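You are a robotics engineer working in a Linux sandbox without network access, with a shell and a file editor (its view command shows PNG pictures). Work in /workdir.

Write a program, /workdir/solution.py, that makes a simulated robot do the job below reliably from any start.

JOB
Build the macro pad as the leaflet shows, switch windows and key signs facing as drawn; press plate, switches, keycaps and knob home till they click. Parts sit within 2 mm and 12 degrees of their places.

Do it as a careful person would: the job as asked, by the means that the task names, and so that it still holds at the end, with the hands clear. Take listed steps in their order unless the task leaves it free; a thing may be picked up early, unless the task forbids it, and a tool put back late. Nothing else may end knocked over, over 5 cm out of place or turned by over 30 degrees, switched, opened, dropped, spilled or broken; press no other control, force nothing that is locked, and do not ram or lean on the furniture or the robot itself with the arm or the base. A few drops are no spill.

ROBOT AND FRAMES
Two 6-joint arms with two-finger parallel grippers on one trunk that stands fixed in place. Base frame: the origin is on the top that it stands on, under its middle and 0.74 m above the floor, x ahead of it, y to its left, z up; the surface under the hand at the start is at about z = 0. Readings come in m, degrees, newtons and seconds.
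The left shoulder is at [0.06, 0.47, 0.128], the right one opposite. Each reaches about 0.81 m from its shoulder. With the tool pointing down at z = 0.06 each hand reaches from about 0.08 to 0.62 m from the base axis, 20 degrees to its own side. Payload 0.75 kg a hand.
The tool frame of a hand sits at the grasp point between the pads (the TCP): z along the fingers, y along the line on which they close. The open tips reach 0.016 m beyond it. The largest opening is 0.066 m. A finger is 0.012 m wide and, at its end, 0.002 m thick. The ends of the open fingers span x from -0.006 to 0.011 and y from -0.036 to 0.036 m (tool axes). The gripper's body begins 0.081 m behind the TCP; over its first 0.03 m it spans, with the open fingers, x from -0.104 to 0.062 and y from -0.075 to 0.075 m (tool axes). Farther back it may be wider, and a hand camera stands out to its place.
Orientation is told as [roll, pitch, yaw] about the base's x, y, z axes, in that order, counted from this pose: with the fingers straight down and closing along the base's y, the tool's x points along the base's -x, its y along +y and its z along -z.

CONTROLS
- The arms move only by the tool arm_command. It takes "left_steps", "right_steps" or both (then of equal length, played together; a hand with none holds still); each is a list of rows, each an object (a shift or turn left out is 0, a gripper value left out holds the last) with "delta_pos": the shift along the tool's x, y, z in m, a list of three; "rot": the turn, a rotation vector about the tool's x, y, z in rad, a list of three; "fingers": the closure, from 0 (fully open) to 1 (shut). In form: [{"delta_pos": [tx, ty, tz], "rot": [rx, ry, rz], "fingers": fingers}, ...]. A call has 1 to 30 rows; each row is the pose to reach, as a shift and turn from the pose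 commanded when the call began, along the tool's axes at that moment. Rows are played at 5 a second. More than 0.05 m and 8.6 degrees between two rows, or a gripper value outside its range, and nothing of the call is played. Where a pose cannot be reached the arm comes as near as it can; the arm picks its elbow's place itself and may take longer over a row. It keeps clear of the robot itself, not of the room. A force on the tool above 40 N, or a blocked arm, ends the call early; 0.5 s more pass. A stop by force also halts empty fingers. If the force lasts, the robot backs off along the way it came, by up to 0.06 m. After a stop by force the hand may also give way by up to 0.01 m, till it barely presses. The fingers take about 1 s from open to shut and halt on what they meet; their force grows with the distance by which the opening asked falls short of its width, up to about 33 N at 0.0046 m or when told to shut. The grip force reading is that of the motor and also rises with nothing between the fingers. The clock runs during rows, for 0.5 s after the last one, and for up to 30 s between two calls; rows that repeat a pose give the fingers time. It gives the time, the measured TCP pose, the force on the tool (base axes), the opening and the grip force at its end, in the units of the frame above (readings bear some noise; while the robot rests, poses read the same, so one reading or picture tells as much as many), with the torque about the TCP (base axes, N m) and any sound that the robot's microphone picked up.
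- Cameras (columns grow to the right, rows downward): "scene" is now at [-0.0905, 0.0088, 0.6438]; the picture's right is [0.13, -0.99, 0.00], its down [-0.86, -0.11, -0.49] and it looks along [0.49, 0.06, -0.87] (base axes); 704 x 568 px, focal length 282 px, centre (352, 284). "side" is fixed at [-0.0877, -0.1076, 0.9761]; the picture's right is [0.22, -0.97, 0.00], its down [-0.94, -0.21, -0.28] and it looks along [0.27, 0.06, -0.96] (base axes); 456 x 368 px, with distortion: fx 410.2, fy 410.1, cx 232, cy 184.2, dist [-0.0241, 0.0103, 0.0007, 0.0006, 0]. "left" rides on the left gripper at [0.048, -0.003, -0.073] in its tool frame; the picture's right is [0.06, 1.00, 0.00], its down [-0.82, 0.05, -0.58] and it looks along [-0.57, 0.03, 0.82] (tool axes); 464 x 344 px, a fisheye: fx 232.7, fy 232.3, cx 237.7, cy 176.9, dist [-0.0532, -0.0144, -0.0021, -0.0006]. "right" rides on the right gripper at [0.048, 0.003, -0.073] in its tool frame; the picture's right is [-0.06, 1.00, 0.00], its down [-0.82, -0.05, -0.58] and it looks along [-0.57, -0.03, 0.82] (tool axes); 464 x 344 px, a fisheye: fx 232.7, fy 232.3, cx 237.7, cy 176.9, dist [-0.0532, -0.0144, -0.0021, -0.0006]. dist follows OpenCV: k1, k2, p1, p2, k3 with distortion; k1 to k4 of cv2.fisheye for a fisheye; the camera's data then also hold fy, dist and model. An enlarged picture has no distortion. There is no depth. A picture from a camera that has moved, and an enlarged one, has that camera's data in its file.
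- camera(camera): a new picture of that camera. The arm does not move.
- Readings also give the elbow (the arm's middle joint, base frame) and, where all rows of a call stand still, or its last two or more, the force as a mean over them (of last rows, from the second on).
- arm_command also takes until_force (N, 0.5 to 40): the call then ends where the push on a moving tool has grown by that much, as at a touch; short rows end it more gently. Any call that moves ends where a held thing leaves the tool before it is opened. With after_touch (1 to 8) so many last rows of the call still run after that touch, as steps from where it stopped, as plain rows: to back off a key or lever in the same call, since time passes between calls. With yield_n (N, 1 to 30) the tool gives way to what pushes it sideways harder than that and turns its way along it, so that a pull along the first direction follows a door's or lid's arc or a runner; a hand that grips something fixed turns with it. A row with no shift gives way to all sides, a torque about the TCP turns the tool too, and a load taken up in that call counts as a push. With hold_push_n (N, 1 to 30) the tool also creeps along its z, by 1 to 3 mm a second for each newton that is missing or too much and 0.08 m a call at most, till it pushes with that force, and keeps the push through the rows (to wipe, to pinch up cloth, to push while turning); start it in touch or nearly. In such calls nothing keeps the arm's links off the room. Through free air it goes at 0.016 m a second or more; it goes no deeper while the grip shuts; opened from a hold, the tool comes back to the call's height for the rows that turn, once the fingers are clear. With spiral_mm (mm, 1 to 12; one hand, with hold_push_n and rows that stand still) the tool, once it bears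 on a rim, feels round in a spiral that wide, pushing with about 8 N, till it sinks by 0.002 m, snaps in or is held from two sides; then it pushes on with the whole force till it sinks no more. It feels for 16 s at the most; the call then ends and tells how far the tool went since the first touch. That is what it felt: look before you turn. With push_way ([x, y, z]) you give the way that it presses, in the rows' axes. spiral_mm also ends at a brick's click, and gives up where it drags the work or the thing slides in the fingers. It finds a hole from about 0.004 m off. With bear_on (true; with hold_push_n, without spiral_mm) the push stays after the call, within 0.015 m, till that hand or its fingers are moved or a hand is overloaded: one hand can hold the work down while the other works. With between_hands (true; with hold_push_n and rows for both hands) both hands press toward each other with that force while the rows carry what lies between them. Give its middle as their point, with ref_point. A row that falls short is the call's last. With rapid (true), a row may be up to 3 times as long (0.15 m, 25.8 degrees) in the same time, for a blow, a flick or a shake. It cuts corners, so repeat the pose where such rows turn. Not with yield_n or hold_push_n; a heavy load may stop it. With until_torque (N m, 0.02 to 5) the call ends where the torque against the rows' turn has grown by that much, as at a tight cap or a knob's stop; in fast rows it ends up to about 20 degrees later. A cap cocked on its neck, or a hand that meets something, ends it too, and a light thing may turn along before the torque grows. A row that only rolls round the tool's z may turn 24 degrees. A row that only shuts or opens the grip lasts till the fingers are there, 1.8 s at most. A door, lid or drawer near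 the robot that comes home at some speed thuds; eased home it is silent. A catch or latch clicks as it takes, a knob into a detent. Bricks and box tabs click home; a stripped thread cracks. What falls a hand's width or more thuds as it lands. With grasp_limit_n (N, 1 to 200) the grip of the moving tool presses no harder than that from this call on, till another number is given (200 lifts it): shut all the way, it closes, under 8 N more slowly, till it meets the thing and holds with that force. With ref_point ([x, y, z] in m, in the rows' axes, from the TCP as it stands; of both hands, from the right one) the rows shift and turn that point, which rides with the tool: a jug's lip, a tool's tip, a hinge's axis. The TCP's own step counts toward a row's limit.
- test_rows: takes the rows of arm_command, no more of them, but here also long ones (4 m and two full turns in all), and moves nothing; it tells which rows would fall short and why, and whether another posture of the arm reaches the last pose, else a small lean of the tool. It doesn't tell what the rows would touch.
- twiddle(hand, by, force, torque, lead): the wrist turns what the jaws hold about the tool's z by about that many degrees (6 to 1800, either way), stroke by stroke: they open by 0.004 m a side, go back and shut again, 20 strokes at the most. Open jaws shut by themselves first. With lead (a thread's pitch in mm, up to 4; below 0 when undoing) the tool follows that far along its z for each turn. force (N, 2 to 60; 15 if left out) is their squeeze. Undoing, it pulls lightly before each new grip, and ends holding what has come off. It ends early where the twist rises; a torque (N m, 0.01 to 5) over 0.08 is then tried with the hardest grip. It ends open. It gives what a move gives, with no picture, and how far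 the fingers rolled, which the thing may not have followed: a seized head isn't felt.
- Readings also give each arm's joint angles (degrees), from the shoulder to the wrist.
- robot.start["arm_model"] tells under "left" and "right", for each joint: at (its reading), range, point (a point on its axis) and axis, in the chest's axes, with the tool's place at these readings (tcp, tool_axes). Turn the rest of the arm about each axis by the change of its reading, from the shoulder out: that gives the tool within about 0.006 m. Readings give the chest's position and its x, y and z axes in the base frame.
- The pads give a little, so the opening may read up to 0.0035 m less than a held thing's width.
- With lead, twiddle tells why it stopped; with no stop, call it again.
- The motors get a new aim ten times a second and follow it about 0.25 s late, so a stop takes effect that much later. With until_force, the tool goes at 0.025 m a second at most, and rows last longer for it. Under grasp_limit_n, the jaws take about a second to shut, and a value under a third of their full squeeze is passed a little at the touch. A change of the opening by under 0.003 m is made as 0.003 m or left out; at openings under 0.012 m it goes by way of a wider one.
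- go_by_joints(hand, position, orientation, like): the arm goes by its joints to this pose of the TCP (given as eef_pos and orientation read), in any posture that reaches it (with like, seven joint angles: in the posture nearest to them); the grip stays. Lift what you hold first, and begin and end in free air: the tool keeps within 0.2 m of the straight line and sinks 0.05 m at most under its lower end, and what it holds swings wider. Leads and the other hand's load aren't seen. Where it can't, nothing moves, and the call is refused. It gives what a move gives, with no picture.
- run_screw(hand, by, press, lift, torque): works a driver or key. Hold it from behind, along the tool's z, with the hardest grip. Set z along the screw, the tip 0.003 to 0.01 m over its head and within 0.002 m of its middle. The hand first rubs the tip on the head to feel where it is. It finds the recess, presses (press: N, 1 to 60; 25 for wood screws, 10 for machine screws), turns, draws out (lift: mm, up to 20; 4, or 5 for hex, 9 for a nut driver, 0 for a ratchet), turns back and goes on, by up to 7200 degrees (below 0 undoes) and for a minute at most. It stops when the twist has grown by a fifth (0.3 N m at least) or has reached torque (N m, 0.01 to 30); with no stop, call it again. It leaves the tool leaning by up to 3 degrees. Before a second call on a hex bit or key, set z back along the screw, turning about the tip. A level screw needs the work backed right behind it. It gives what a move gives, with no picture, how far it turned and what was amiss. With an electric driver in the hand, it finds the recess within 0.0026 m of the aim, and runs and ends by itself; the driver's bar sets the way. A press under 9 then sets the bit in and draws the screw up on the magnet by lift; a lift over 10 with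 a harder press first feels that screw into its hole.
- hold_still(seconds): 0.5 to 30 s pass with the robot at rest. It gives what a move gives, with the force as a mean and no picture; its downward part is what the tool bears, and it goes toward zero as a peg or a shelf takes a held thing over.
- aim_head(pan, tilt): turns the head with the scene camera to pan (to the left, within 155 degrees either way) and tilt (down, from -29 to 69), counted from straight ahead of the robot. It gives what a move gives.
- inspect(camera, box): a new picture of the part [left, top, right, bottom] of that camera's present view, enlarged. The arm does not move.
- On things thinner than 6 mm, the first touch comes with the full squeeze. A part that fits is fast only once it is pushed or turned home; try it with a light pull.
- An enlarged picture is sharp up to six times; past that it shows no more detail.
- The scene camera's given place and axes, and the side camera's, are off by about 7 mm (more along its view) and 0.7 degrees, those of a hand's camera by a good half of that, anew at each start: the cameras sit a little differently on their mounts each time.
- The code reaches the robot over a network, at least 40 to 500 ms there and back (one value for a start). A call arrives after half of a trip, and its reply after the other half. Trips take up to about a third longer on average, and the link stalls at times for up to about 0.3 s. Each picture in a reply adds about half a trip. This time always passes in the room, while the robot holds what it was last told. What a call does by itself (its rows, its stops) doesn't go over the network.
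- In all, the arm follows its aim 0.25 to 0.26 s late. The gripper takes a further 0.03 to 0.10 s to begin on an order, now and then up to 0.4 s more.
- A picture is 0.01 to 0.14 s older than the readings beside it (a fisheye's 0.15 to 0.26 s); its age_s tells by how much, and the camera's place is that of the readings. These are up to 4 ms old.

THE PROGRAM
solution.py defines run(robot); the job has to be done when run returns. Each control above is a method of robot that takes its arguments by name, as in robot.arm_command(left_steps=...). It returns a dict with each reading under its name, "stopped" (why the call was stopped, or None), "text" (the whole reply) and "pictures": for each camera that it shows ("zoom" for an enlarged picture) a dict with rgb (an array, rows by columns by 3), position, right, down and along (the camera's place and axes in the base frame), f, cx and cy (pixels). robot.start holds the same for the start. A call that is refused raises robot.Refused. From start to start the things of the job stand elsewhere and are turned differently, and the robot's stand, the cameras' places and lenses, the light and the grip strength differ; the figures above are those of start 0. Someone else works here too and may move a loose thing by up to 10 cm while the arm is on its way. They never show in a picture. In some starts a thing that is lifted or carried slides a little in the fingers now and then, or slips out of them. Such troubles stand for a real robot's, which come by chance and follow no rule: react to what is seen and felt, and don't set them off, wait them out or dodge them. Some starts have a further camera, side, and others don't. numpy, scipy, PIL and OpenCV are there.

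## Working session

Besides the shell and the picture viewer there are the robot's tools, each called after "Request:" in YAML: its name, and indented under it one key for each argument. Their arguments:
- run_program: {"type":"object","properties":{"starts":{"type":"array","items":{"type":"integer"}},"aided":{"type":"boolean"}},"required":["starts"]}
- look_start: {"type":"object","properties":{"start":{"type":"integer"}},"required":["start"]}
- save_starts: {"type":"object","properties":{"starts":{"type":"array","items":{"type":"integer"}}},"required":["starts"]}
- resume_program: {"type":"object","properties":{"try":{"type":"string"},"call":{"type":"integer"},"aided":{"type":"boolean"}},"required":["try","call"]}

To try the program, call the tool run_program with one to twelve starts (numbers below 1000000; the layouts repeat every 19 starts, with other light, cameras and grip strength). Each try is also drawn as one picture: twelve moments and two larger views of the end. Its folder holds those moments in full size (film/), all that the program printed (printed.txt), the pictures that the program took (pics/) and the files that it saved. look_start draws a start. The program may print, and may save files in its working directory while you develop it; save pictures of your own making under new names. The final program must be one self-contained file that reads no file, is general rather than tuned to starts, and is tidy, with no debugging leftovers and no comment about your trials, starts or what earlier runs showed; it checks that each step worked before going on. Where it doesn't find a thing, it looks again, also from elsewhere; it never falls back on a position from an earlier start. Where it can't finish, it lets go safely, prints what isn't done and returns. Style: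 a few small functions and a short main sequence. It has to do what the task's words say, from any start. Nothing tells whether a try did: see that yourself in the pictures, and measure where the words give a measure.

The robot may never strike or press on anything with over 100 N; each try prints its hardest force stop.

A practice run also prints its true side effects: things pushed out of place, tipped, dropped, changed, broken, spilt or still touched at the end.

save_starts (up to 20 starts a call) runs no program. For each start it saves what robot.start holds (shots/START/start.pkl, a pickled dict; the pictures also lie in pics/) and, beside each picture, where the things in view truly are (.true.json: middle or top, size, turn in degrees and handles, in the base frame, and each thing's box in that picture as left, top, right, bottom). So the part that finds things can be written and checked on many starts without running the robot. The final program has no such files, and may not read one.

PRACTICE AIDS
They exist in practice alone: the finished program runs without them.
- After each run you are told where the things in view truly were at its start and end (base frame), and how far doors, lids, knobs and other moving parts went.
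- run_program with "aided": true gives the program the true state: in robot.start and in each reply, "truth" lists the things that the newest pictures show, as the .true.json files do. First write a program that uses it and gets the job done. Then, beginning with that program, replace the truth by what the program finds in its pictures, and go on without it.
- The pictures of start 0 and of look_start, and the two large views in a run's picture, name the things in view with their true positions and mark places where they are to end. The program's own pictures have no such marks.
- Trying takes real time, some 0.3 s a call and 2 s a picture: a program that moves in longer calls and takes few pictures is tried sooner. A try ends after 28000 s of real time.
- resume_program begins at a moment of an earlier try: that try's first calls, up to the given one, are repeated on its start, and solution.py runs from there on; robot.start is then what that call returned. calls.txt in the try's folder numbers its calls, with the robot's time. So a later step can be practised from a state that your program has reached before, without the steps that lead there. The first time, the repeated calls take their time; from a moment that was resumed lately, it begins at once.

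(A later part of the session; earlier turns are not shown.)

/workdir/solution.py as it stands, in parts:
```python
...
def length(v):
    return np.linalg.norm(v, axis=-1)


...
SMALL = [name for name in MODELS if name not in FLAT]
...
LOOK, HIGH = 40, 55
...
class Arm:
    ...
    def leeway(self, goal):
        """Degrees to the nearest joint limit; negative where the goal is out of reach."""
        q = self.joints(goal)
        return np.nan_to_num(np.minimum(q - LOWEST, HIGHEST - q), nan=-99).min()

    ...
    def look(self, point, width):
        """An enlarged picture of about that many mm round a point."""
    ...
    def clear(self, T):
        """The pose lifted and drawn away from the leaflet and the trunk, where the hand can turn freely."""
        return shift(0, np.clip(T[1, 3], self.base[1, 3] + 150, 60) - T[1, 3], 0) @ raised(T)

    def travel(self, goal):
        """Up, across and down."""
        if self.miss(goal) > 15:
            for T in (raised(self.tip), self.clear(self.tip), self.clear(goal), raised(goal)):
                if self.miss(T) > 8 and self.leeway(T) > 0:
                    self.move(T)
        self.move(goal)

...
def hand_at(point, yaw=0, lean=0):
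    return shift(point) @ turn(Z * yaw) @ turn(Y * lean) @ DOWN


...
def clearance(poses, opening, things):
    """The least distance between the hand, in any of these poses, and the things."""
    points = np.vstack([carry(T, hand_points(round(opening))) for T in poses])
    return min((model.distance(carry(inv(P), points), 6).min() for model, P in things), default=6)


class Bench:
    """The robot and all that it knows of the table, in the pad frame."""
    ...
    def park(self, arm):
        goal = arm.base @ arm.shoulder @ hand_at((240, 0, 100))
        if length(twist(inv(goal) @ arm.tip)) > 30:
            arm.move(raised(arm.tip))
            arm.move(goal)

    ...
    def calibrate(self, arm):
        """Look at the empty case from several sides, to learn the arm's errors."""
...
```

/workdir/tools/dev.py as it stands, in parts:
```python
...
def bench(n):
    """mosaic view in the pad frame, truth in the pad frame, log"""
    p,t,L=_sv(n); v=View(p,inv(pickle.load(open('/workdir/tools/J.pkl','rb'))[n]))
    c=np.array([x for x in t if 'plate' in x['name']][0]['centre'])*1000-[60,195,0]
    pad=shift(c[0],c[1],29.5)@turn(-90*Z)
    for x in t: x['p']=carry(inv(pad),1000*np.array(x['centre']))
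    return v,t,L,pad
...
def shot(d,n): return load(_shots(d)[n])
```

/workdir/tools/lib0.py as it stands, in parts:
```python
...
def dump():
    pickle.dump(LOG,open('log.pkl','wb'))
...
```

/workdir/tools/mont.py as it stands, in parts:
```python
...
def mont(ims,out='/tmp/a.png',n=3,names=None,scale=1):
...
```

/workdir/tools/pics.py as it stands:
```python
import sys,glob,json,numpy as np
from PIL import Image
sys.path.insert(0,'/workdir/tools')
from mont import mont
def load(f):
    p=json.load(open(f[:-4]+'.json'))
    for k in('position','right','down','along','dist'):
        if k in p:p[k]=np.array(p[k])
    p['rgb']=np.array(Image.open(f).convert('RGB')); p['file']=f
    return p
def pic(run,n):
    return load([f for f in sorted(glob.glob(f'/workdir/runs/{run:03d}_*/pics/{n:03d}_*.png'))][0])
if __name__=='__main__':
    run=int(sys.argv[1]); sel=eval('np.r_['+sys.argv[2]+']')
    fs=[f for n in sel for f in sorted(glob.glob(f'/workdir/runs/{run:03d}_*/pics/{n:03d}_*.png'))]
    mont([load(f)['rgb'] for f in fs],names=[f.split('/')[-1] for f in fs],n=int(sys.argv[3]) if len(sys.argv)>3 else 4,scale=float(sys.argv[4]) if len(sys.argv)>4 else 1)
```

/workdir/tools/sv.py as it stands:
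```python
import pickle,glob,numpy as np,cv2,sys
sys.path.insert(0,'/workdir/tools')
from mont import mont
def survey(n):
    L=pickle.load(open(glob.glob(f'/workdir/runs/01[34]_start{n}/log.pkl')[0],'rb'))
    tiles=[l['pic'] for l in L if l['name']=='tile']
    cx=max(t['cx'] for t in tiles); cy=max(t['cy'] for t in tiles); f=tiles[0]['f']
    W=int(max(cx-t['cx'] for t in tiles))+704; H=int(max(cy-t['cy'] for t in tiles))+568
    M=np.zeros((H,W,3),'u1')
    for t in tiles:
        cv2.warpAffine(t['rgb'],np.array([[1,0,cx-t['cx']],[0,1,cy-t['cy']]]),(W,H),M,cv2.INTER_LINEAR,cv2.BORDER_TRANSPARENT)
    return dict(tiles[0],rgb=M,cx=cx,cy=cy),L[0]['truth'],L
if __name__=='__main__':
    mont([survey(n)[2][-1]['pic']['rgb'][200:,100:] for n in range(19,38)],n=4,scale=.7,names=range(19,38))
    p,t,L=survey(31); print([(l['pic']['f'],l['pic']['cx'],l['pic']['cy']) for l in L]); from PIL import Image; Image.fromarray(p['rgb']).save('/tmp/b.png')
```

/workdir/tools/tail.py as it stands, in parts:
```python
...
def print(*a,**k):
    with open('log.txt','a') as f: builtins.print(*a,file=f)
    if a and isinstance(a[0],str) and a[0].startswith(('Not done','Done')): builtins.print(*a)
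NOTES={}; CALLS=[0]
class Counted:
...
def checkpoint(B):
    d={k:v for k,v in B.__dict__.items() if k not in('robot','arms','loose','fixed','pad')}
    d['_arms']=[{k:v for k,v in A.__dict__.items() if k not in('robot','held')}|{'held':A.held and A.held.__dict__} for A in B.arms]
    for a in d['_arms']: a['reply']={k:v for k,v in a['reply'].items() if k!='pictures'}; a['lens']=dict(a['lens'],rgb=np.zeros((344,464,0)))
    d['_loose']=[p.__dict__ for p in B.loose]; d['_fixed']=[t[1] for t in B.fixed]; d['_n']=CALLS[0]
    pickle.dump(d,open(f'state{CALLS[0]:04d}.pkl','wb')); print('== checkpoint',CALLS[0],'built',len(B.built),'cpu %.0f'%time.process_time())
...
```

```bash
cd /workdir; cut -c1-220 runs/023_start1/log.txt | head -70; python3 - <<'E'
exec(open('tools/dev.py').read())
from collections import Counter
C=Counter(); D=Counter()
for n in range(19,38):
    v,t,L,pad=bench(n)
    for x in t[2:]:
        (C if 'switch' in x['name'] else D)[round(x['tilt'])]+=1
print(sorted(C.items())); print(sorted(D.items()))
E
```

```text
pick knob [-37.02  71.8  -17.7   -0.    -0.     0.  ] 0.0007360025545880059 left [ -0.    -0.     5.   155.88  90.    -0.  ] True
    found knob [-2.68  0.39 -1.81  0.    0.   -0.  ] 0.21645867944609234
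    refit knob [-0.7   0.74  4.7   2.44 -0.22  1.88] 0.49
      settled 1 [-0.17 -0.97 -0.3  -0.05  0.15  0.27]
    229 down tip [ -40.66   72.75   -9.91    1.6     2.41 -118.  ] F [-3.6  3.9  0.1] w 25.5 t 331  | []
    miss [-0.08 -0.24  0.1   0.04 -0.06 -0.09]
    230 grip tip [ -40.21   72.92   -9.73    1.33    2.39 -118.2 ] F [-3.2  4.2  0. ] w 16.7 t 332  | []
    231 lifted tip [ -39.41   71.55   18.31    0.98    2.09 -118.08] F [-0.8  0.4 -2.5] w 16.7 t 333  | []
    refit knob [ 0.87 -0.66 -0.22  6.07 -7.9  -0.15] 0.29
    held [   0.06    1.43    5.22  -12.29   -1.6  -119.57]
== checkpoint 232 built 3 cpu 2
    refit knob [-2.73 -2.56  1.8  11.36 -7.74  7.51] 0.27
    held [   3.7     4.12    2.17  -28.     -8.19 -125.8 ]
    pad [ 0.58  0.31  0.38 -0.01  0.   -0.01] 0.50
      settled 5 [ 0.11  0.14  1.4  -0.13 -0.18  0.17]
    part off [-0.25 -0.39 12.68 -0.27 -0.03 -0.1 ]
    249  tip [  12.98   15.73   17.83  -28.14   -8.48 -125.91] F [  6.  -10.3  -0.7] w 16.7 t 350  | []
== checkpoint 249 built 3 cpu 2
    part off [ 0.15 -0.24 12.62 -0.14 -0.36 -0.03]
    250 reach tip [  13.36   15.88   17.81  -27.7    -8.53 -125.94] F [ 5.7 -7.9  4.8] w 16.7 t 351 stopped in row 3 (left hand): the force on the tool changed by as much as was asked; the c | []
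    refit knob [ 1.31  1.97  0.97 13.15  2.2  -8.37] 0.27
    held [   2.      2.69    0.73  -31.24  -25.3  -117.8 ]
    part off [ 1.45  1.74 13.59 13.04  1.83 -8.36]
    part off [ 1.48  1.75 13.58 13.08  1.7  -8.31]
    252 press 5 tip [  13.4    15.9    17.8   -27.53   -8.58 -125.94] F [ 4.7 -7.   6.3] w 16.7 t 354  | []
    part off [ 1.53  1.85 13.55 13.33  1.54 -8.31]
    253 press 8 tip [  13.44   15.99   17.79  -27.2    -8.41 -126.  ] F [ 4.3 -5.8  8.7] w 16.7 t 357  | []
    part off [ 1.8   2.12 13.42 13.53  1.3  -8.25]
    254 press 11 tip [  13.7    16.26   17.68  -26.82   -8.35 -126.04] F [ 3.4 -4.5 13.4] w 16.7 t 359  | []
    part off [ 2.3   2.66 13.08 13.68  1.   -8.05]
    255 press 15 tip [  14.19   16.8    17.36  -26.36   -8.42 -125.96] F [ 2.  -3.  16.7] w 16.7 t 362  | []
    part off [ 3.28  3.42 12.01 14.11  0.39 -7.99]
    256 press 20 tip [  15.16   17.55   16.33  -25.44   -8.33 -126.14] F [ 0.6  1.2 20.8] w 16.7 t 365  | []
    part off [ 4.02  7.94 -1.75 14.62 -0.24 -7.58]
    257 press 25 tip [  15.87   22.08    2.61  -24.35   -8.26 -125.99] F [-2.6  1.8  0.3] w 0.0 t 368 stopped in row 10 (left hand): the held thing left the tool; the commanded pose is now the | []
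    refit knob [ 2.68 -1.2  -2.7  -1.93  1.34  1.03] 0.31
    held [  -0.69    3.79    3.54  -29.07  -23.86 -119.46]
    part off [ 6.58  7.12 -4.7  12.78  1.08 -6.38]
    259 open tip [  15.76   21.98    2.71  -24.35   -8.26 -125.99] F [-1.1  1.7 -0.9] w 20.9 t 369  | []
    pad [ 0.01 -0.42 -0.04 -0.01 -0.01  0.17] 0.51
    refit knob [-5.53 -1.69 -0.41  7.96 -3.1  -0.54] 0.28
seated at [10.42 18.16 -2.3  20.55 -2.39 -7.35]
== checkpoint 263 built 4 cpu 3
pick orange cap [111.97 -90.8  -19.26  -0.59  -0.98   5.87] 17.76501741259545 left [  0.    0.    1.3   0.  180.    0. ] True
    found orange cap [-0.35  4.29 -0.69  0.36  1.91  0.76] 0.8408387456271574
    refit orange cap [ 3.16 -3.18  0.91 -0.15  5.1   1.55] 0.04
      settled 4 [-0.35  0.91 -1.3  -0.14 -0.01 -0.23]
    281 down tip [114.42 -89.47 -18.06  -0.83   6.34   8.13] F [-1.2  3.5 -1.8] w 25.5 t 393  | []
    miss [ 0.42 -0.06  0.26  0.04  0.3   0.03]
    282 grip tip [114.83 -89.12 -18.38  -0.7    5.95   8.1 ] F [ 1.4 -3.7 -1.9] w 0.0 t 395  | []
    283 lifted tip [114.6  -89.33   8.94  -0.81   6.25   7.96] F [-0.2  0.4 -2.8] w 0.0 t 396  | []
    refit orange cap [ 6.24 -2.75  1.07  0.77  0.07  0.9 ] 0.07
    held [-6.13  3.07 -0.35 -0.7  -0.17 -0.95]
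== checkpoint 284 built 4 cpu 4
    refit orange cap [-1.24  2.69 -3.09  0.58  1.56 -1.57] 0.45
    held [-4.97  0.28  2.6  -1.27 -1.75  0.61]
    pad [-0.53 -0.62 -0.62 -0.   -0.   -0.23] 0.63
      settled 4 [ 0.    0.51 -0.79 -0.13 -0.02 -0.01]
    part off [-0.03  0.53  7.77  0.13 -0.02  0.02]
    298  tip [-66.91  -8.73  16.88  -1.14  -1.77   0.63] F [ 0.5 -0.6  2.4] w 0.0 t 410  | []
== checkpoint 298 built 4 cpu 4
    part off [ 0.74 -0.23  0.26  0.02 -0.03 -0.02]
    299 reach tip [-66.15  -9.48   9.36  -1.25  -1.78   0.59] F [ 0.  -1.3  3.3] w 0.0 t 412 stopped in row 3 (left hand): the force on the tool changed by as much as was asked; the c | []
    refit orange cap [-1.5   2.5  -2.01  7.96  9.34  3.95] 0.57
    held [ -4.32  -1.33   4.22  -9.34 -11.    -3.33]
    part off [-0.76  2.26 -1.75  7.99  9.31  3.94]
    part off [-0.96  2.17 -1.85  7.97  9.32  4.14]
    301 press 5 tip [-66.34  -9.59   9.26  -1.24  -1.78   0.79] F [0.1 2.  4.5] w 0.0 t 415  | []
    part off [-0.86  2.27 -1.85  7.97  9.32  4.14]
    302 press 8 tip [-66.24  -9.49   9.26  -1.24  -1.78   0.79] F [-0.5  1.4  8.8] w 0.0 t 417  | []
[(0, 101), (24, 1), (25, 1), (31, 9), (32, 2), (73, 8), (90, 3), (105, 11), (123, 16)]
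[(0, 102), (35, 1), (37, 1), (38, 1), (180, 9)]
```

```bash
cd /workdir; ls runs/023_start1/v*.jpg | head -30 | xargs -n1 basename | tr '\n' ' '; python3 - <<'E'
exec(open('tools/dev.py').read())
import pickle
N=pickle.load(open('runs/023_start1/notes.pkl','rb')); print(sorted(N))
ims=[]
for n in sorted(N)[:8]:
    p=shot('runs/023_start1',n); ims.append(cv2.resize(p['rgb'],(400,400)))
mont(ims,n=4)
E
```

```text
v0215_0.jpg v0222_0.jpg v0224_0.jpg v0232_0.jpg v0238_0.jpg v0239_0.jpg v0251_0.jpg v0258_0.jpg v0262_0.jpg v0263_0.jpg v0268_0.jpg v0270_0.jpg v0284_0.jpg v0289_0.jpg v0290_0.jpg v0300_0.jpg v0307_0.jpg v0311_0.jpg v0312_0.jpg [215, 222, 224, 232, 238, 239, 251, 258, 262, 263, 268, 270, 284, 289, 290, 300, 307, 311, 312]
```

View /tmp/a.png

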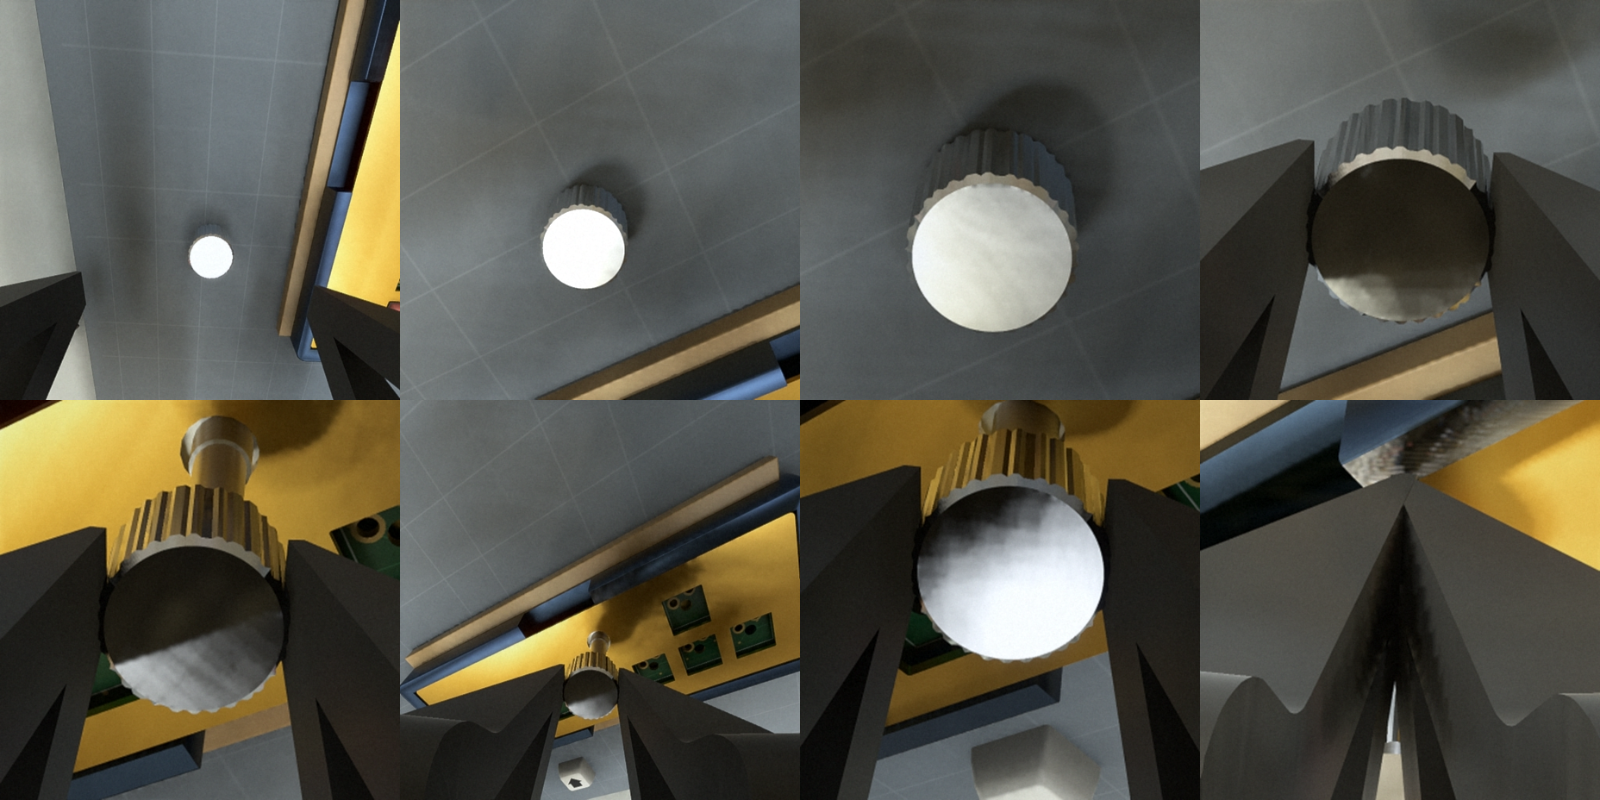

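```bash
cd /workdir; rm -rf old/src3; cp -r src old/src3; ls runs/023_start1/pics | wc -l; awk '{print $4}' runs/023_start1/calls.txt | sort | uniq -c; sed -n 225,232p runs/023_start1/calls.txt | cut -c1-200; cat tools/sv.py tools/pics.py tools/mont.py
```

```text
40
      1 aim_head
     63 arm_command
      5 camera
    174 go_by_joints
     69 inspect
225 326.6 s arm_command
226 327.6 s go_by_joints
227 328.5 s go_by_joints
228 329.9 s arm_command
229 330.8 s go_by_joints
230 332.1 s arm_command
231 333.1 s go_by_joints
232 333.3 s inspect
import pickle,glob,numpy as np,cv2,sys
sys.path.insert(0,'/workdir/tools')
from mont import mont
def survey(n):
    L=pickle.load(open(glob.glob(f'/workdir/runs/01[34]_start{n}/log.pkl')[0],'rb'))
    tiles=[l['pic'] for l in L if l['name']=='tile']
    cx=max(t['cx'] for t in tiles); cy=max(t['cy'] for t in tiles); f=tiles[0]['f']
    W=int(max(cx-t['cx'] for t in tiles))+704; H=int(max(cy-t['cy'] for t in tiles))+568
    M=np.zeros((H,W,3),'u1')
    for t in tiles:
        cv2.warpAffine(t['rgb'],np.array([[1,0,cx-t['cx']],[0,1,cy-t['cy']]]),(W,H),M,cv2.INTER_LINEAR,cv2.BORDER_TRANSPARENT)
    return dict(tiles[0],rgb=M,cx=cx,cy=cy),L[0]['truth'],L
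if __name__=='__main__':
    mont([survey(n)[2][-1]['pic']['rgb'][200:,100:] for n in range(19,38)],n=4,scale=.7,names=range(19,38))
    p,t,L=survey(31); print([(l['pic']['f'],l['pic']['cx'],l['pic']['cy']) for l in L]); from PIL import Image; Image.fromarray(p['rgb']).save('/tmp/b.png')
import sys,glob,json,numpy as np
from PIL import Image
sys.path.insert(0,'/workdir/tools')
from mont import mont
def load(f):
    p=json.load(open(f[:-4]+'.json'))
    for k in('position','right','down','along','dist'):
        if k in p:p[k]=np.array(p[k])
    p['rgb']=np.array(Image.open(f).convert('RGB')); p['file']=f
    return p
def pic(run,n):
    return load([f for f in sorted(glob.glob(f'/workdir/runs/{run:03d}_*/pics/{n:03d}_*.png'))][0])
if __name__=='__main__':
    run=int(sys.argv[1]); sel=eval('np.r_['+sys.argv[2]+']')
    fs=[f for n in sel for f in sorted(glob.glob(f'/workdir/runs/{run:03d}_*/pics/{n:03d}_*.png'))]
    mont([load(f)['rgb'] for f in fs],names=[f.split('/')[-1] for f in fs],n=int(sys.argv[3]) if len(sys.argv)>3 else 4,scale=float(sys.argv[4]) if len(sys.argv)>4 else 1)
import sys,pickle,numpy as np,cv2
from PIL import Image
def mont(ims,out='/tmp/a.png',n=3,names=None,scale=1):
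    h=max(i.shape[0] for i in ims); w=max(i.shape[1] for i in ims)
    M=np.zeros((h*((len(ims)+n-1)//n),w*n,3),'u1')
    for i,im in enumerate(ims):
        im=np.ascontiguousarray(im).copy()
        if im.ndim==2: im=np.dstack([im]*3)
        if names: cv2.putText(im,str(names[i]),(3,14),0,0.5,(255,255,0),1)
        M[i//n*h:i//n*h+im.shape[0],i%n*w:i%n*w+im.shape[1]]=im
    if scale!=1: M=cv2.resize(M,None,fx=scale,fy=scale,interpolation=cv2.INTER_AREA if scale<1 else cv2.INTER_CUBIC)
    Image.fromarray(M).save(out)
if __name__=='__main__':
    L=pickle.load(open(sys.argv[1]+'/log.pkl','rb'))
    sel=eval('np.r_['+sys.argv[2]+']') if len(sys.argv)>2 else range(len(L))
    L=[L[i] for i in sel]
    mont([l['pic']['rgb'] for l in L],names=[f"{i} {l['name']}" for i,l in zip(sel,L)],n=int(sys.argv[3]) if len(sys.argv)>3 else 3,scale=float(sys.argv[4]) if len(sys.argv)>4 else 1)
```

```bash
cd /workdir; cat > /tmp/e.py <<'E'
KN={19:(35,55),20:(-40,70),21:(-43,58),22:(77,100),23:(12,110),24:(-155,110),25:(157,143),26:(-118,115),27:(-87,65),28:(80,92),29:(-17,107),30:(26,65),31:(153,125),32:(-124,125),33:(170,40),34:(-45,73),35:(35,137),36:(14,61),37:(53,135)}
def run(robot):
    n=int(os.getcwd().split('start')[-1].split('/')[0]) if 'start' in os.getcwd() else None
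    B=Bench(Counted(robot))
    for A in B.arms: B.calibrate(A)
    checkpoint(B)
    P={}
    pts=[(p.name,p.middle) for p in B.loose if p.name in SMALL]
    print(os.getcwd(),n,[(a,b) for a,b in pts])
    import json
    c=np.array([x for x in robot.start['truth'] if 'plate' in x['name']][0]['centre'])*1000
    sig=[(round(x['centre'][0]*1000),round(x['centre'][1]*1000)) for x in robot.start['truth'] if 'board' in x['name'] or 'pcb' in x['name'].lower() or 'circuit' in x['name'].lower()][0]
    S=pickle.load(open('/workdir/tools/sig.pkl','rb')); n=min(S,key=lambda k:length(np.subtract(S[k],sig))); print('layout',n)
    pts+=[('knob',np.array([*KN[n],-12.]))]*3
    rng=np.random.default_rng(n); last=None
    pts.sort(key=lambda t:t[1][0])
    for i,(name,p) in enumerate(pts):
        opts=[(A,hand_at(p+Z*(LOOK if name!='knob' or i%3 else 25),y,0)) for A in B.arms for y in rng.permutation([0,90,180,270])]
        opts=[(A,T) for A,T in opts if A.leeway(T)>3 and A.leeway(A.clear(T))>0 and clearance([T],66,B.fixed)>5]
        if not opts: print('no view',name,p); continue
        A,T=opts[0]
        if last is not None and last is not A: B.park(last)
        last=A
        try: A.travel(T)
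        except (Trouble,robot.Refused) as e: print('refused',name,p,e); continue
        v=A.look(p,110); NOTES[CALLS[0]]['target']=(name,p); print(CALLS[0],A.hand,name,p)
        if name=='knob': v=A.look(p,55); NOTES[CALLS[0]]['target']=(name,p)
    pickle.dump(NOTES,open('notes.pkl','wb'))
E
python3 - <<'E'
exec(open('tools/dev.py').read())
S={}
for n in range(19,38):
    v,t,L,pad=bench(n); S[n]=np.array(t[0]['centre'][:2])*1000 if 'plate' not in t[0]['name'] else np.array(t[1]['centre'][:2])*1000
print([x['name'] for x in t]); pickle.dump(S,open('tools/sig.pkl','wb'))
E
cat src/*.py tools/tail.py /tmp/e.py > solution.py
```

```text
['green circuit board', 'brass switch plate', 'red pad switch', 'red pad switch', 'red pad switch', 'red pad switch', 'blue pad switch', 'blue pad switch', 'blue pad switch', 'blue pad switch', 'white pad keycap', 'green pad keycap', 'teal pad keycap', 'purple pad keycap', 'red pad keycap', 'yellow pad keycap']
```

Request:
run_program:
  starts: [40,42,44,47,43,50]
  aided: true

```text
start 40: the program ran to its end; ended at 181 s after 127 calls; force stops 0; side effects: none; picture: runs/024_start40/film.png
truly, at the start (base frame, m): green circuit board middle [0.178, 0.259, 0.021], turned -18.0 degrees; brass switch plate middle [0.3, 0.245, 0.018], turned -90.0 degrees; red pad switch middle [0.38, -0.129, 0.007], turned 3.0 degrees; red pad switch middle [0.385, 0.094, 0.009], turned -67.0 degrees; red pad switch middle [0.315, -0.131, 0.019], turned -15.0 degrees; red pad switch middle [0.289, -0.262, 0.008], turned -4.0 degrees; blue pad switch middle [0.343, 0.142, 0.019], turned 77.0 degrees; blue pad switch middle [0.387, -0.145, 0.008], turned 93.0 degrees; blue pad switch middle [0.356, 0.053, 0.019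], turned 79.0 degrees; blue pad switch middle [0.417, -0.205, 0.007], turned 45.0 degrees; white pad keycap middle [0.042, -0.083, 0.006], turned -83.0 degrees; green pad keycap middle [0.143, -0.143, 0.016], turned 158.0 degrees; teal pad keycap middle [0.22, -0.294, 0.006], turned 84.0 degrees; purple pad keycap middle [0.179, 0.022, 0.016], turned -100.0 degrees; red pad keycap middle [0.108, -0.239, 0.006], turned -170.0 degrees; yellow pad keycap middle [0.063, -0.143, 0.006], turned 59.0 degrees
truly, at the end (base frame, m): green circuit board middle [0.178, 0.259, 0.021], turned -18.0 degrees; brass switch plate middle [0.3, 0.245, 0.018], turned -90.0 degrees; red pad switch middle [0.38, -0.129, 0.007], turned 3.0 degrees; red pad switch middle [0.385, 0.094, 0.009], turned -67.0 degrees; red pad switch middle [0.315, -0.131, 0.019], turned -15.0 degrees; red pad switch middle [0.289, -0.262, 0.008], turned -4.0 degrees; blue pad switch middle [0.343, 0.142, 0.019], turned 77.0 degrees; blue pad switch middle [0.387, -0.145, 0.008], turned 93.0 degrees; blue pad switch middle [0.356, 0.053, 0.019], turned 79.0 degrees; blue pad switch middle [0.417, -0.205, 0.007], turned 45.0 degrees; white pad keycap middle [0.042, -0.083, 0.006], turned -83.0 degrees; green pad keycap middle [0.143, -0.143, 0.016], turned 158.0 degrees; teal pad keycap middle [0.22, -0.294, 0.006], turned 84.0 degrees; purple pad keycap middle [0.179, 0.022, 0.016], turned -100.0 degrees; red pad keycap middle [0.108, -0.239, 0.006], turned -170.0 degrees; yellow pad keycap middle [0.063, -0.143, 0.006], turned 59.0 degrees

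start 42: the program ran to its end; ended at 192 s after 131 calls; force stops 0; side effects: none; picture: runs/024_start42/film.png
truly, at the start (base frame, m): green circuit board middle [0.184, 0.246, 0.021], turned 13.0 degrees; brass switch plate middle [0.35, 0.295, 0.018], turned -90.0 degrees; red pad switch middle [0.374, 0.008, 0.019], turned -147.0 degrees; red pad switch middle [0.323, -0.04, 0.018], turned 109.0 degrees; red pad switch middle [0.367, 0.139, 0.019], turned 57.0 degrees; red pad switch middle [0.374, -0.151, 0.017], turned 99.0 degrees; blue pad switch middle [0.437, 0.021, 0.009], turned -147.0 degrees; blue pad switch middle [0.436, -0.047, 0.008], turned 156.0 degrees; blue pad switch middle [0.454, -0.05, 0.007], turned -22.0 degrees; blue pad switch middle [0.367, -0.127, 0.017], turned 92.0 degrees; white pad keycap middle [0.161, -0.132, 0.006], turned -170.0 degrees; green pad keycap middle [0.241, -0.119, 0.016], turned 98.0 degrees; teal pad keycap middle [0.291, -0.176, 0.016], turned 41.0 degrees; purple pad keycap middle [0.291, -0.137, 0.016], turned 143.0 degrees; red pad keycap middle [0.199, -0.238, 0.006], turned 160.0 degrees; yellow pad keycap middle [0.129, 0.028, 0.006], turned -89.0 degrees
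truly, at the end (base frame, m): green circuit board middle [0.184, 0.246, 0.021], turned 13.0 degrees; brass switch plate middle [0.35, 0.295, 0.018], turned -90.0 degrees; red pad switch middle [0.374, 0.008, 0.019], turned -147.0 degrees; red pad switch middle [0.323, -0.04, 0.018], turned 109.0 degrees; red pad switch middle [0.367, 0.139, 0.019], turned 57.0 degrees; red pad switch middle [0.374, -0.151, 0.017], turned 99.0 degrees; blue pad switch middle [0.437, 0.021, 0.009], turned -147.0 degrees; blue pad switch middle [0.436, -0.047, 0.008], turned 156.0 degrees; blue pad switch middle [0.454, -0.05, 0.007], turned -22.0 degrees; blue pad switch middle [0.367, -0.127, 0.017], turned 92.0 degrees; white pad keycap middle [0.161, -0.132, 0.006], turned -170.0 degrees; green pad keycap middle [0.241, -0.119, 0.016], turned 98.0 degrees; teal pad keycap middle [0.291, -0.176, 0.016], turned 41.0 degrees; purple pad keycap middle [0.291, -0.137, 0.016], turned 143.0 degrees; red pad keycap middle [0.199, -0.238, 0.006], turned 160.0 degrees; yellow pad keycap middle [0.129, 0.028, 0.006], turned -89.0 degrees

start 44: the program ran to its end; ended at 249 s after 149 calls; force stops 1, the hardest at 40 N; side effects: none; picture: runs/024_start44/film.png
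truly, at the start (base frame, m): green circuit board middle [0.257, 0.332, 0.028], turned 22.0 degrees; brass switch plate middle [0.35, 0.295, 0.018], turned -90.0 degrees; red pad switch middle [0.329, -0.03, 0.019], turned -108.0 degrees; red pad switch middle [0.431, 0.114, 0.008], turned -82.0 degrees; red pad switch middle [0.393, -0.116, 0.021], turned -90.0 degrees; red pad switch middle [0.456, -0.144, 0.008], turned -113.0 degrees; blue pad switch middle [0.356, 0.032, 0.019], turned 47.0 degrees; blue pad switch middle [0.349, -0.072, 0.021], turned -90.0 degrees; blue pad switch middle [0.396, -0.003, 0.019], turned -72.0 degrees; blue pad switch middle [0.305, -0.111, 0.019], turned 123.0 degrees; white pad keycap middle [0.115, -0.141, 0.006], turned 136.0 degrees; green pad keycap middle [0.24, -0.061, 0.016], turned -1.0 degrees; teal pad keycap middle [0.172, -0.221, 0.006], turned 174.0 degrees; purple pad keycap middle [0.212, 0.048, 0.016], turned -92.0 degrees; red pad keycap middle [0.267, -0.219, 0.006], turned 180.0 degrees; yellow pad keycap middle [0.209, 0.17, 0.016], turned 6.0 degrees
truly, at the end (base frame, m): green circuit board middle [0.257, 0.332, 0.028], turned 22.0 degrees; brass switch plate middle [0.35, 0.295, 0.018], turned -90.0 degrees; red pad switch middle [0.329, -0.03, 0.019], turned -108.0 degrees; red pad switch middle [0.431, 0.114, 0.008], turned -82.0 degrees; red pad switch middle [0.393, -0.116, 0.021], turned -90.0 degrees; red pad switch middle [0.456, -0.144, 0.008], turned -113.0 degrees; blue pad switch middle [0.356, 0.032, 0.019], turned 47.0 degrees; blue pad switch middle [0.349, -0.072, 0.021], turned -90.0 degrees; blue pad switch middle [0.396, -0.003, 0.019], turned -72.0 degrees; blue pad switch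 middle [0.305, -0.111, 0.019], turned 123.0 degrees; white pad keycap middle [0.115, -0.141, 0.006], turned 136.0 degrees; green pad keycap middle [0.24, -0.061, 0.016], turned -1.0 degrees; teal pad keycap middle [0.172, -0.221, 0.006], turned 174.0 degrees; purple pad keycap middle [0.212, 0.048, 0.016], turned -92.0 degrees; red pad keycap middle [0.267, -0.219, 0.006], turned 180.0 degrees; yellow pad keycap middle [0.209, 0.17, 0.016], turned 6.0 degrees

start 47: the program ran to its end; ended at 182 s after 143 calls; force stops 0; side effects: none; picture: runs/024_start47/film.png
truly, at the start (base frame, m): green circuit board middle [0.205, -0.003, 0.021], turned -94.0 degrees; brass switch plate middle [0.35, 0.245, 0.018], turned -90.0 degrees; red pad switch middle [0.456, -0.071, 0.007], turned 84.0 degrees; red pad switch middle [0.328, -0.071, 0.018], turned 85.0 degrees; red pad switch middle [0.437, 0.0, 0.009], turned 175.0 degrees; red pad switch middle [0.418, -0.227, 0.019], turned -10.0 degrees; blue pad switch middle [0.432, 0.213, 0.009], turned 122.0 degrees; blue pad switch middle [0.344, -0.03, 0.019], turned 147.0 degrees; blue pad switch middle [0.415, 0.054, 0.019], turned 72.0 degrees; blue pad switch middle [0.306, -0.061, 0.019], turned -173.0 degrees; white pad keycap middle [0.138, -0.077, 0.006], turned 79.0 degrees; green pad keycap middle [0.232, -0.12, 0.016], turned 36.0 degrees; teal pad keycap middle [0.237, -0.21, 0.016], turned 0.0 degrees; purple pad keycap middle [0.261, -0.081, 0.016], turned -177.0 degrees; red pad keycap middle [0.249, -0.251, 0.01], turned -177.0 degrees; yellow pad keycap middle [0.191, -0.103, 0.016], turned 147.0 degrees
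truly, at the end (base frame, m): green circuit board middle [0.205, -0.003, 0.021], turned -94.0 degrees; brass switch plate middle [0.35, 0.245, 0.018], turned -90.0 degrees; red pad switch middle [0.456, -0.071, 0.007], turned 84.0 degrees; red pad switch middle [0.328, -0.071, 0.018], turned 85.0 degrees; red pad switch middle [0.437, 0.0, 0.009], turned 175.0 degrees; red pad switch middle [0.418, -0.227, 0.019], turned -10.0 degrees; blue pad switch middle [0.432, 0.213, 0.009], turned 122.0 degrees; blue pad switch middle [0.344, -0.03, 0.019], turned 147.0 degrees; blue pad switch middle [0.415, 0.054, 0.019], turned 72.0 degrees; blue pad switch middle [0.306, -0.061, 0.019], turned -173.0 degrees; white pad keycap middle [0.138, -0.077, 0.006], turned 79.0 degrees; green pad keycap middle [0.232, -0.12, 0.016], turned 36.0 degrees; teal pad keycap middle [0.237, -0.21, 0.016], turned 0.0 degrees; purple pad keycap middle [0.261, -0.081, 0.016], turned -177.0 degrees; red pad keycap middle [0.249, -0.251, 0.01], turned -177.0 degrees; yellow pad keycap middle [0.191, -0.103, 0.016], turned 147.0 degrees

start 43: the program ran to its end; ended at 189 s after 139 calls; force stops 0; side effects: none; picture: runs/024_start43/film.png
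truly, at the start (base frame, m): green circuit board middle [0.159, 0.21, 0.016], turned -76.0 degrees; brass switch plate middle [0.35, 0.195, 0.018], turned -90.0 degrees; red pad switch middle [0.412, -0.053, 0.019], turned -25.0 degrees; red pad switch middle [0.374, -0.061, 0.019], turned -97.0 degrees; red pad switch middle [0.377, 0.091, 0.019], turned 64.0 degrees; red pad switch middle [0.323, -0.141, 0.019], turned -54.0 degrees; blue pad switch middle [0.437, -0.114, 0.008], turned -18.0 degrees; blue pad switch middle [0.361, -0.093, 0.019], turned -107.0 degrees; blue pad switch middle [0.434, 0.096, 0.007], turned -128.0 degrees; blue pad switch middle [0.335, -0.226, 0.018], turned -122.0 degrees; white pad keycap middle [0.212, -0.102, 0.016], turned -57.0 degrees; green pad keycap middle [0.181, -0.185, 0.01], turned 1.0 degrees; teal pad keycap middle [0.235, -0.348, 0.006], turned 19.0 degrees; purple pad keycap middle [0.054, -0.112, 0.006], turned 95.0 degrees; red pad keycap middle [0.143, -0.277, 0.006], turned -35.0 degrees; yellow pad keycap middle [0.202, 0.009, 0.016], turned 81.0 degrees
truly, at the end (base frame, m): green circuit board middle [0.159, 0.21, 0.016], turned -76.0 degrees; brass switch plate middle [0.35, 0.195, 0.018], turned -90.0 degrees; red pad switch middle [0.412, -0.053, 0.019], turned -25.0 degrees; red pad switch middle [0.374, -0.061, 0.019], turned -97.0 degrees; red pad switch middle [0.377, 0.091, 0.019], turned 64.0 degrees; red pad switch middle [0.323, -0.141, 0.019], turned -54.0 degrees; blue pad switch middle [0.437, -0.114, 0.008], turned -18.0 degrees; blue pad switch middle [0.361, -0.093, 0.019], turned -107.0 degrees; blue pad switch middle [0.434, 0.096, 0.007], turned -128.0 degrees; blue pad switch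 middle [0.335, -0.226, 0.018], turned -122.0 degrees; white pad keycap middle [0.212, -0.102, 0.016], turned -57.0 degrees; green pad keycap middle [0.181, -0.185, 0.01], turned 1.0 degrees; teal pad keycap middle [0.235, -0.348, 0.006], turned 19.0 degrees; purple pad keycap middle [0.054, -0.112, 0.006], turned 95.0 degrees; red pad keycap middle [0.143, -0.277, 0.006], turned -35.0 degrees; yellow pad keycap middle [0.202, 0.009, 0.016], turned 81.0 degrees

start 50: the program ran to its end; ended at 202 s after 141 calls; force stops 0; side effects: none; picture: runs/024_start50/film.png
truly, at the start (base frame, m): green circuit board middle [0.202, 0.242, 0.021], turned 116.0 degrees; brass switch plate middle [0.35, 0.195, 0.018], turned -90.0 degrees; red pad switch middle [0.438, 0.092, 0.007], turned 3.0 degrees; red pad switch middle [0.417, -0.055, 0.019], turned -17.0 degrees; red pad switch middle [0.349, 0.037, 0.019], turned -155.0 degrees; red pad switch middle [0.455, -0.287, 0.007], turned -178.0 degrees; blue pad switch middle [0.357, -0.064, 0.019], turned 139.0 degrees; blue pad switch middle [0.344, -0.03, 0.019], turned -114.0 degrees; blue pad switch middle [0.435, 0.034, 0.009], turned -173.0 degrees; blue pad switch middle [0.361, -0.285, 0.019], turned -33.0 degrees; white pad keycap middle [0.228, -0.124, 0.016], turned 88.0 degrees; green pad keycap middle [0.214, -0.029, 0.016], turned -61.0 degrees; teal pad keycap middle [0.142, -0.325, 0.006], turned -120.0 degrees; purple pad keycap middle [0.203, 0.131, 0.016], turned -44.0 degrees; red pad keycap middle [0.183, -0.277, 0.012], turned -42.0 degrees; yellow pad keycap middle [0.192, -0.196, 0.016], turned 122.0 degrees
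truly, at the end (base frame, m): green circuit board middle [0.202, 0.242, 0.021], turned 116.0 degrees; brass switch plate middle [0.35, 0.195, 0.018], turned -90.0 degrees; red pad switch middle [0.438, 0.092, 0.007], turned 3.0 degrees; red pad switch middle [0.417, -0.055, 0.019], turned -17.0 degrees; red pad switch middle [0.349, 0.037, 0.019], turned -155.0 degrees; red pad switch middle [0.455, -0.287, 0.007], turned -178.0 degrees; blue pad switch middle [0.357, -0.064, 0.019], turned 139.0 degrees; blue pad switch middle [0.344, -0.03, 0.019], turned -114.0 degrees; blue pad switch middle [0.435, 0.034, 0.009], turned -173.0 degrees; blue pad switch middle [0.361, -0.285, 0.019], turned -33.0 degrees; white pad keycap middle [0.228, -0.124, 0.016], turned 88.0 degrees; green pad keycap middle [0.225, 0.0, 0.016], turned -61.0 degrees; teal pad keycap middle [0.142, -0.325, 0.006], turned -120.0 degrees; purple pad keycap middle [0.203, 0.131, 0.016], turned -44.0 degrees; red pad keycap middle [0.183, -0.277, 0.012], turned -42.0 degrees; yellow pad keycap middle [0.192, -0.196, 0.016], turned 122.0 degrees
```

```bash
cd /workdir; grep -n -i "stop\|force" runs/024_start44/calls.txt | head; cut -c1-120 runs/024_start44/log.txt | tail -32; awk '{print $1,$2,$4}' runs/024_start44/calls.txt | awk 'NR>1 && $2-p>3.5{print $0, $2-p} {p=$2}'
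```

```text
    jig [-0.78  1.22  0.6  -0.34 -0.09  0.17] 0.78
    jig [-1.43 -1.01  0.97 -0.2   0.47 -0.03] 0.78
== checkpoint 36 built 0 cpu 32
/workdir/runs/024_start44 44 [('orange cap', array([110.76, -29.81, -13.07])), ('yellow cap', array([-70.11, -71.75, -13
layout 25
40 left white cap [-294.92  218.59  -17.54]
45 left white cap [-290.86    2.25  -10.88]
no view white cap [-111.28  197.44  -18.64]
49 left yellow cap [-70.11 -71.75 -13.45]
no view white cap [-53.12 188.88 -16.77]
53 left pink cap [-21.84 -47.85  -8.33]
58 left red switch [-17.54 140.55 -19.78]
no view white cap [  2.05 182.05 -16.44]
no view white cap [ 15.09 181.28 -17.35]
63 left purple cap [ 50.   -68.22 -13.56]
68 left blue switch [ 63.48  69.92 -10.26]
74 left blue switch [ 96.57 107.54  -9.72]
79 left orange cap [110.76 -29.81 -13.07]
83 left red switch [124.15  44.33  -9.98]
89 right knob [147.54 150.46 -20.47]
95 left green cap [155.6  -40.74 -13.69]
101 right knob [157. 143. -12.]
108 right knob [157. 143. -12.]
115 right knob [157. 143. -12.]
121 right blue switch [164.38  60.72  -4.16]
124 right blue switch [202.64  21.27 -10.25]
129 right red switch [231.   163.11 -20.42]
135 right white cap [ 235.85 -159.76  -22.06]
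140 right red cap [307.2  -14.55 -23.79]
144 right teal cap [ 310.72 -104.82  -23.62]
refused white cap [ 444.85 -179.29  -18.81] it found no way there; nothing moved
refused white cap [ 447.41 -249.53  -19.6 ] it found no way there; nothing moved
15 36.5 go_by_joints 24.3
17 42.4 go_by_joints 5.6
19 47.7 go_by_joints 5
23 57.2 go_by_joints 5.5
25 61.2 go_by_joints 3.6
33 77.8 go_by_joints 5.3
43 96.3 go_by_joints 4.4
61 121.2 go_by_joints 3.6
105 184.5 go_by_joints 4.4
112 195.3 go_by_joints 4.5
126 217.0 go_by_joints 4.4
132 227.0 go_by_joints 4.1
```

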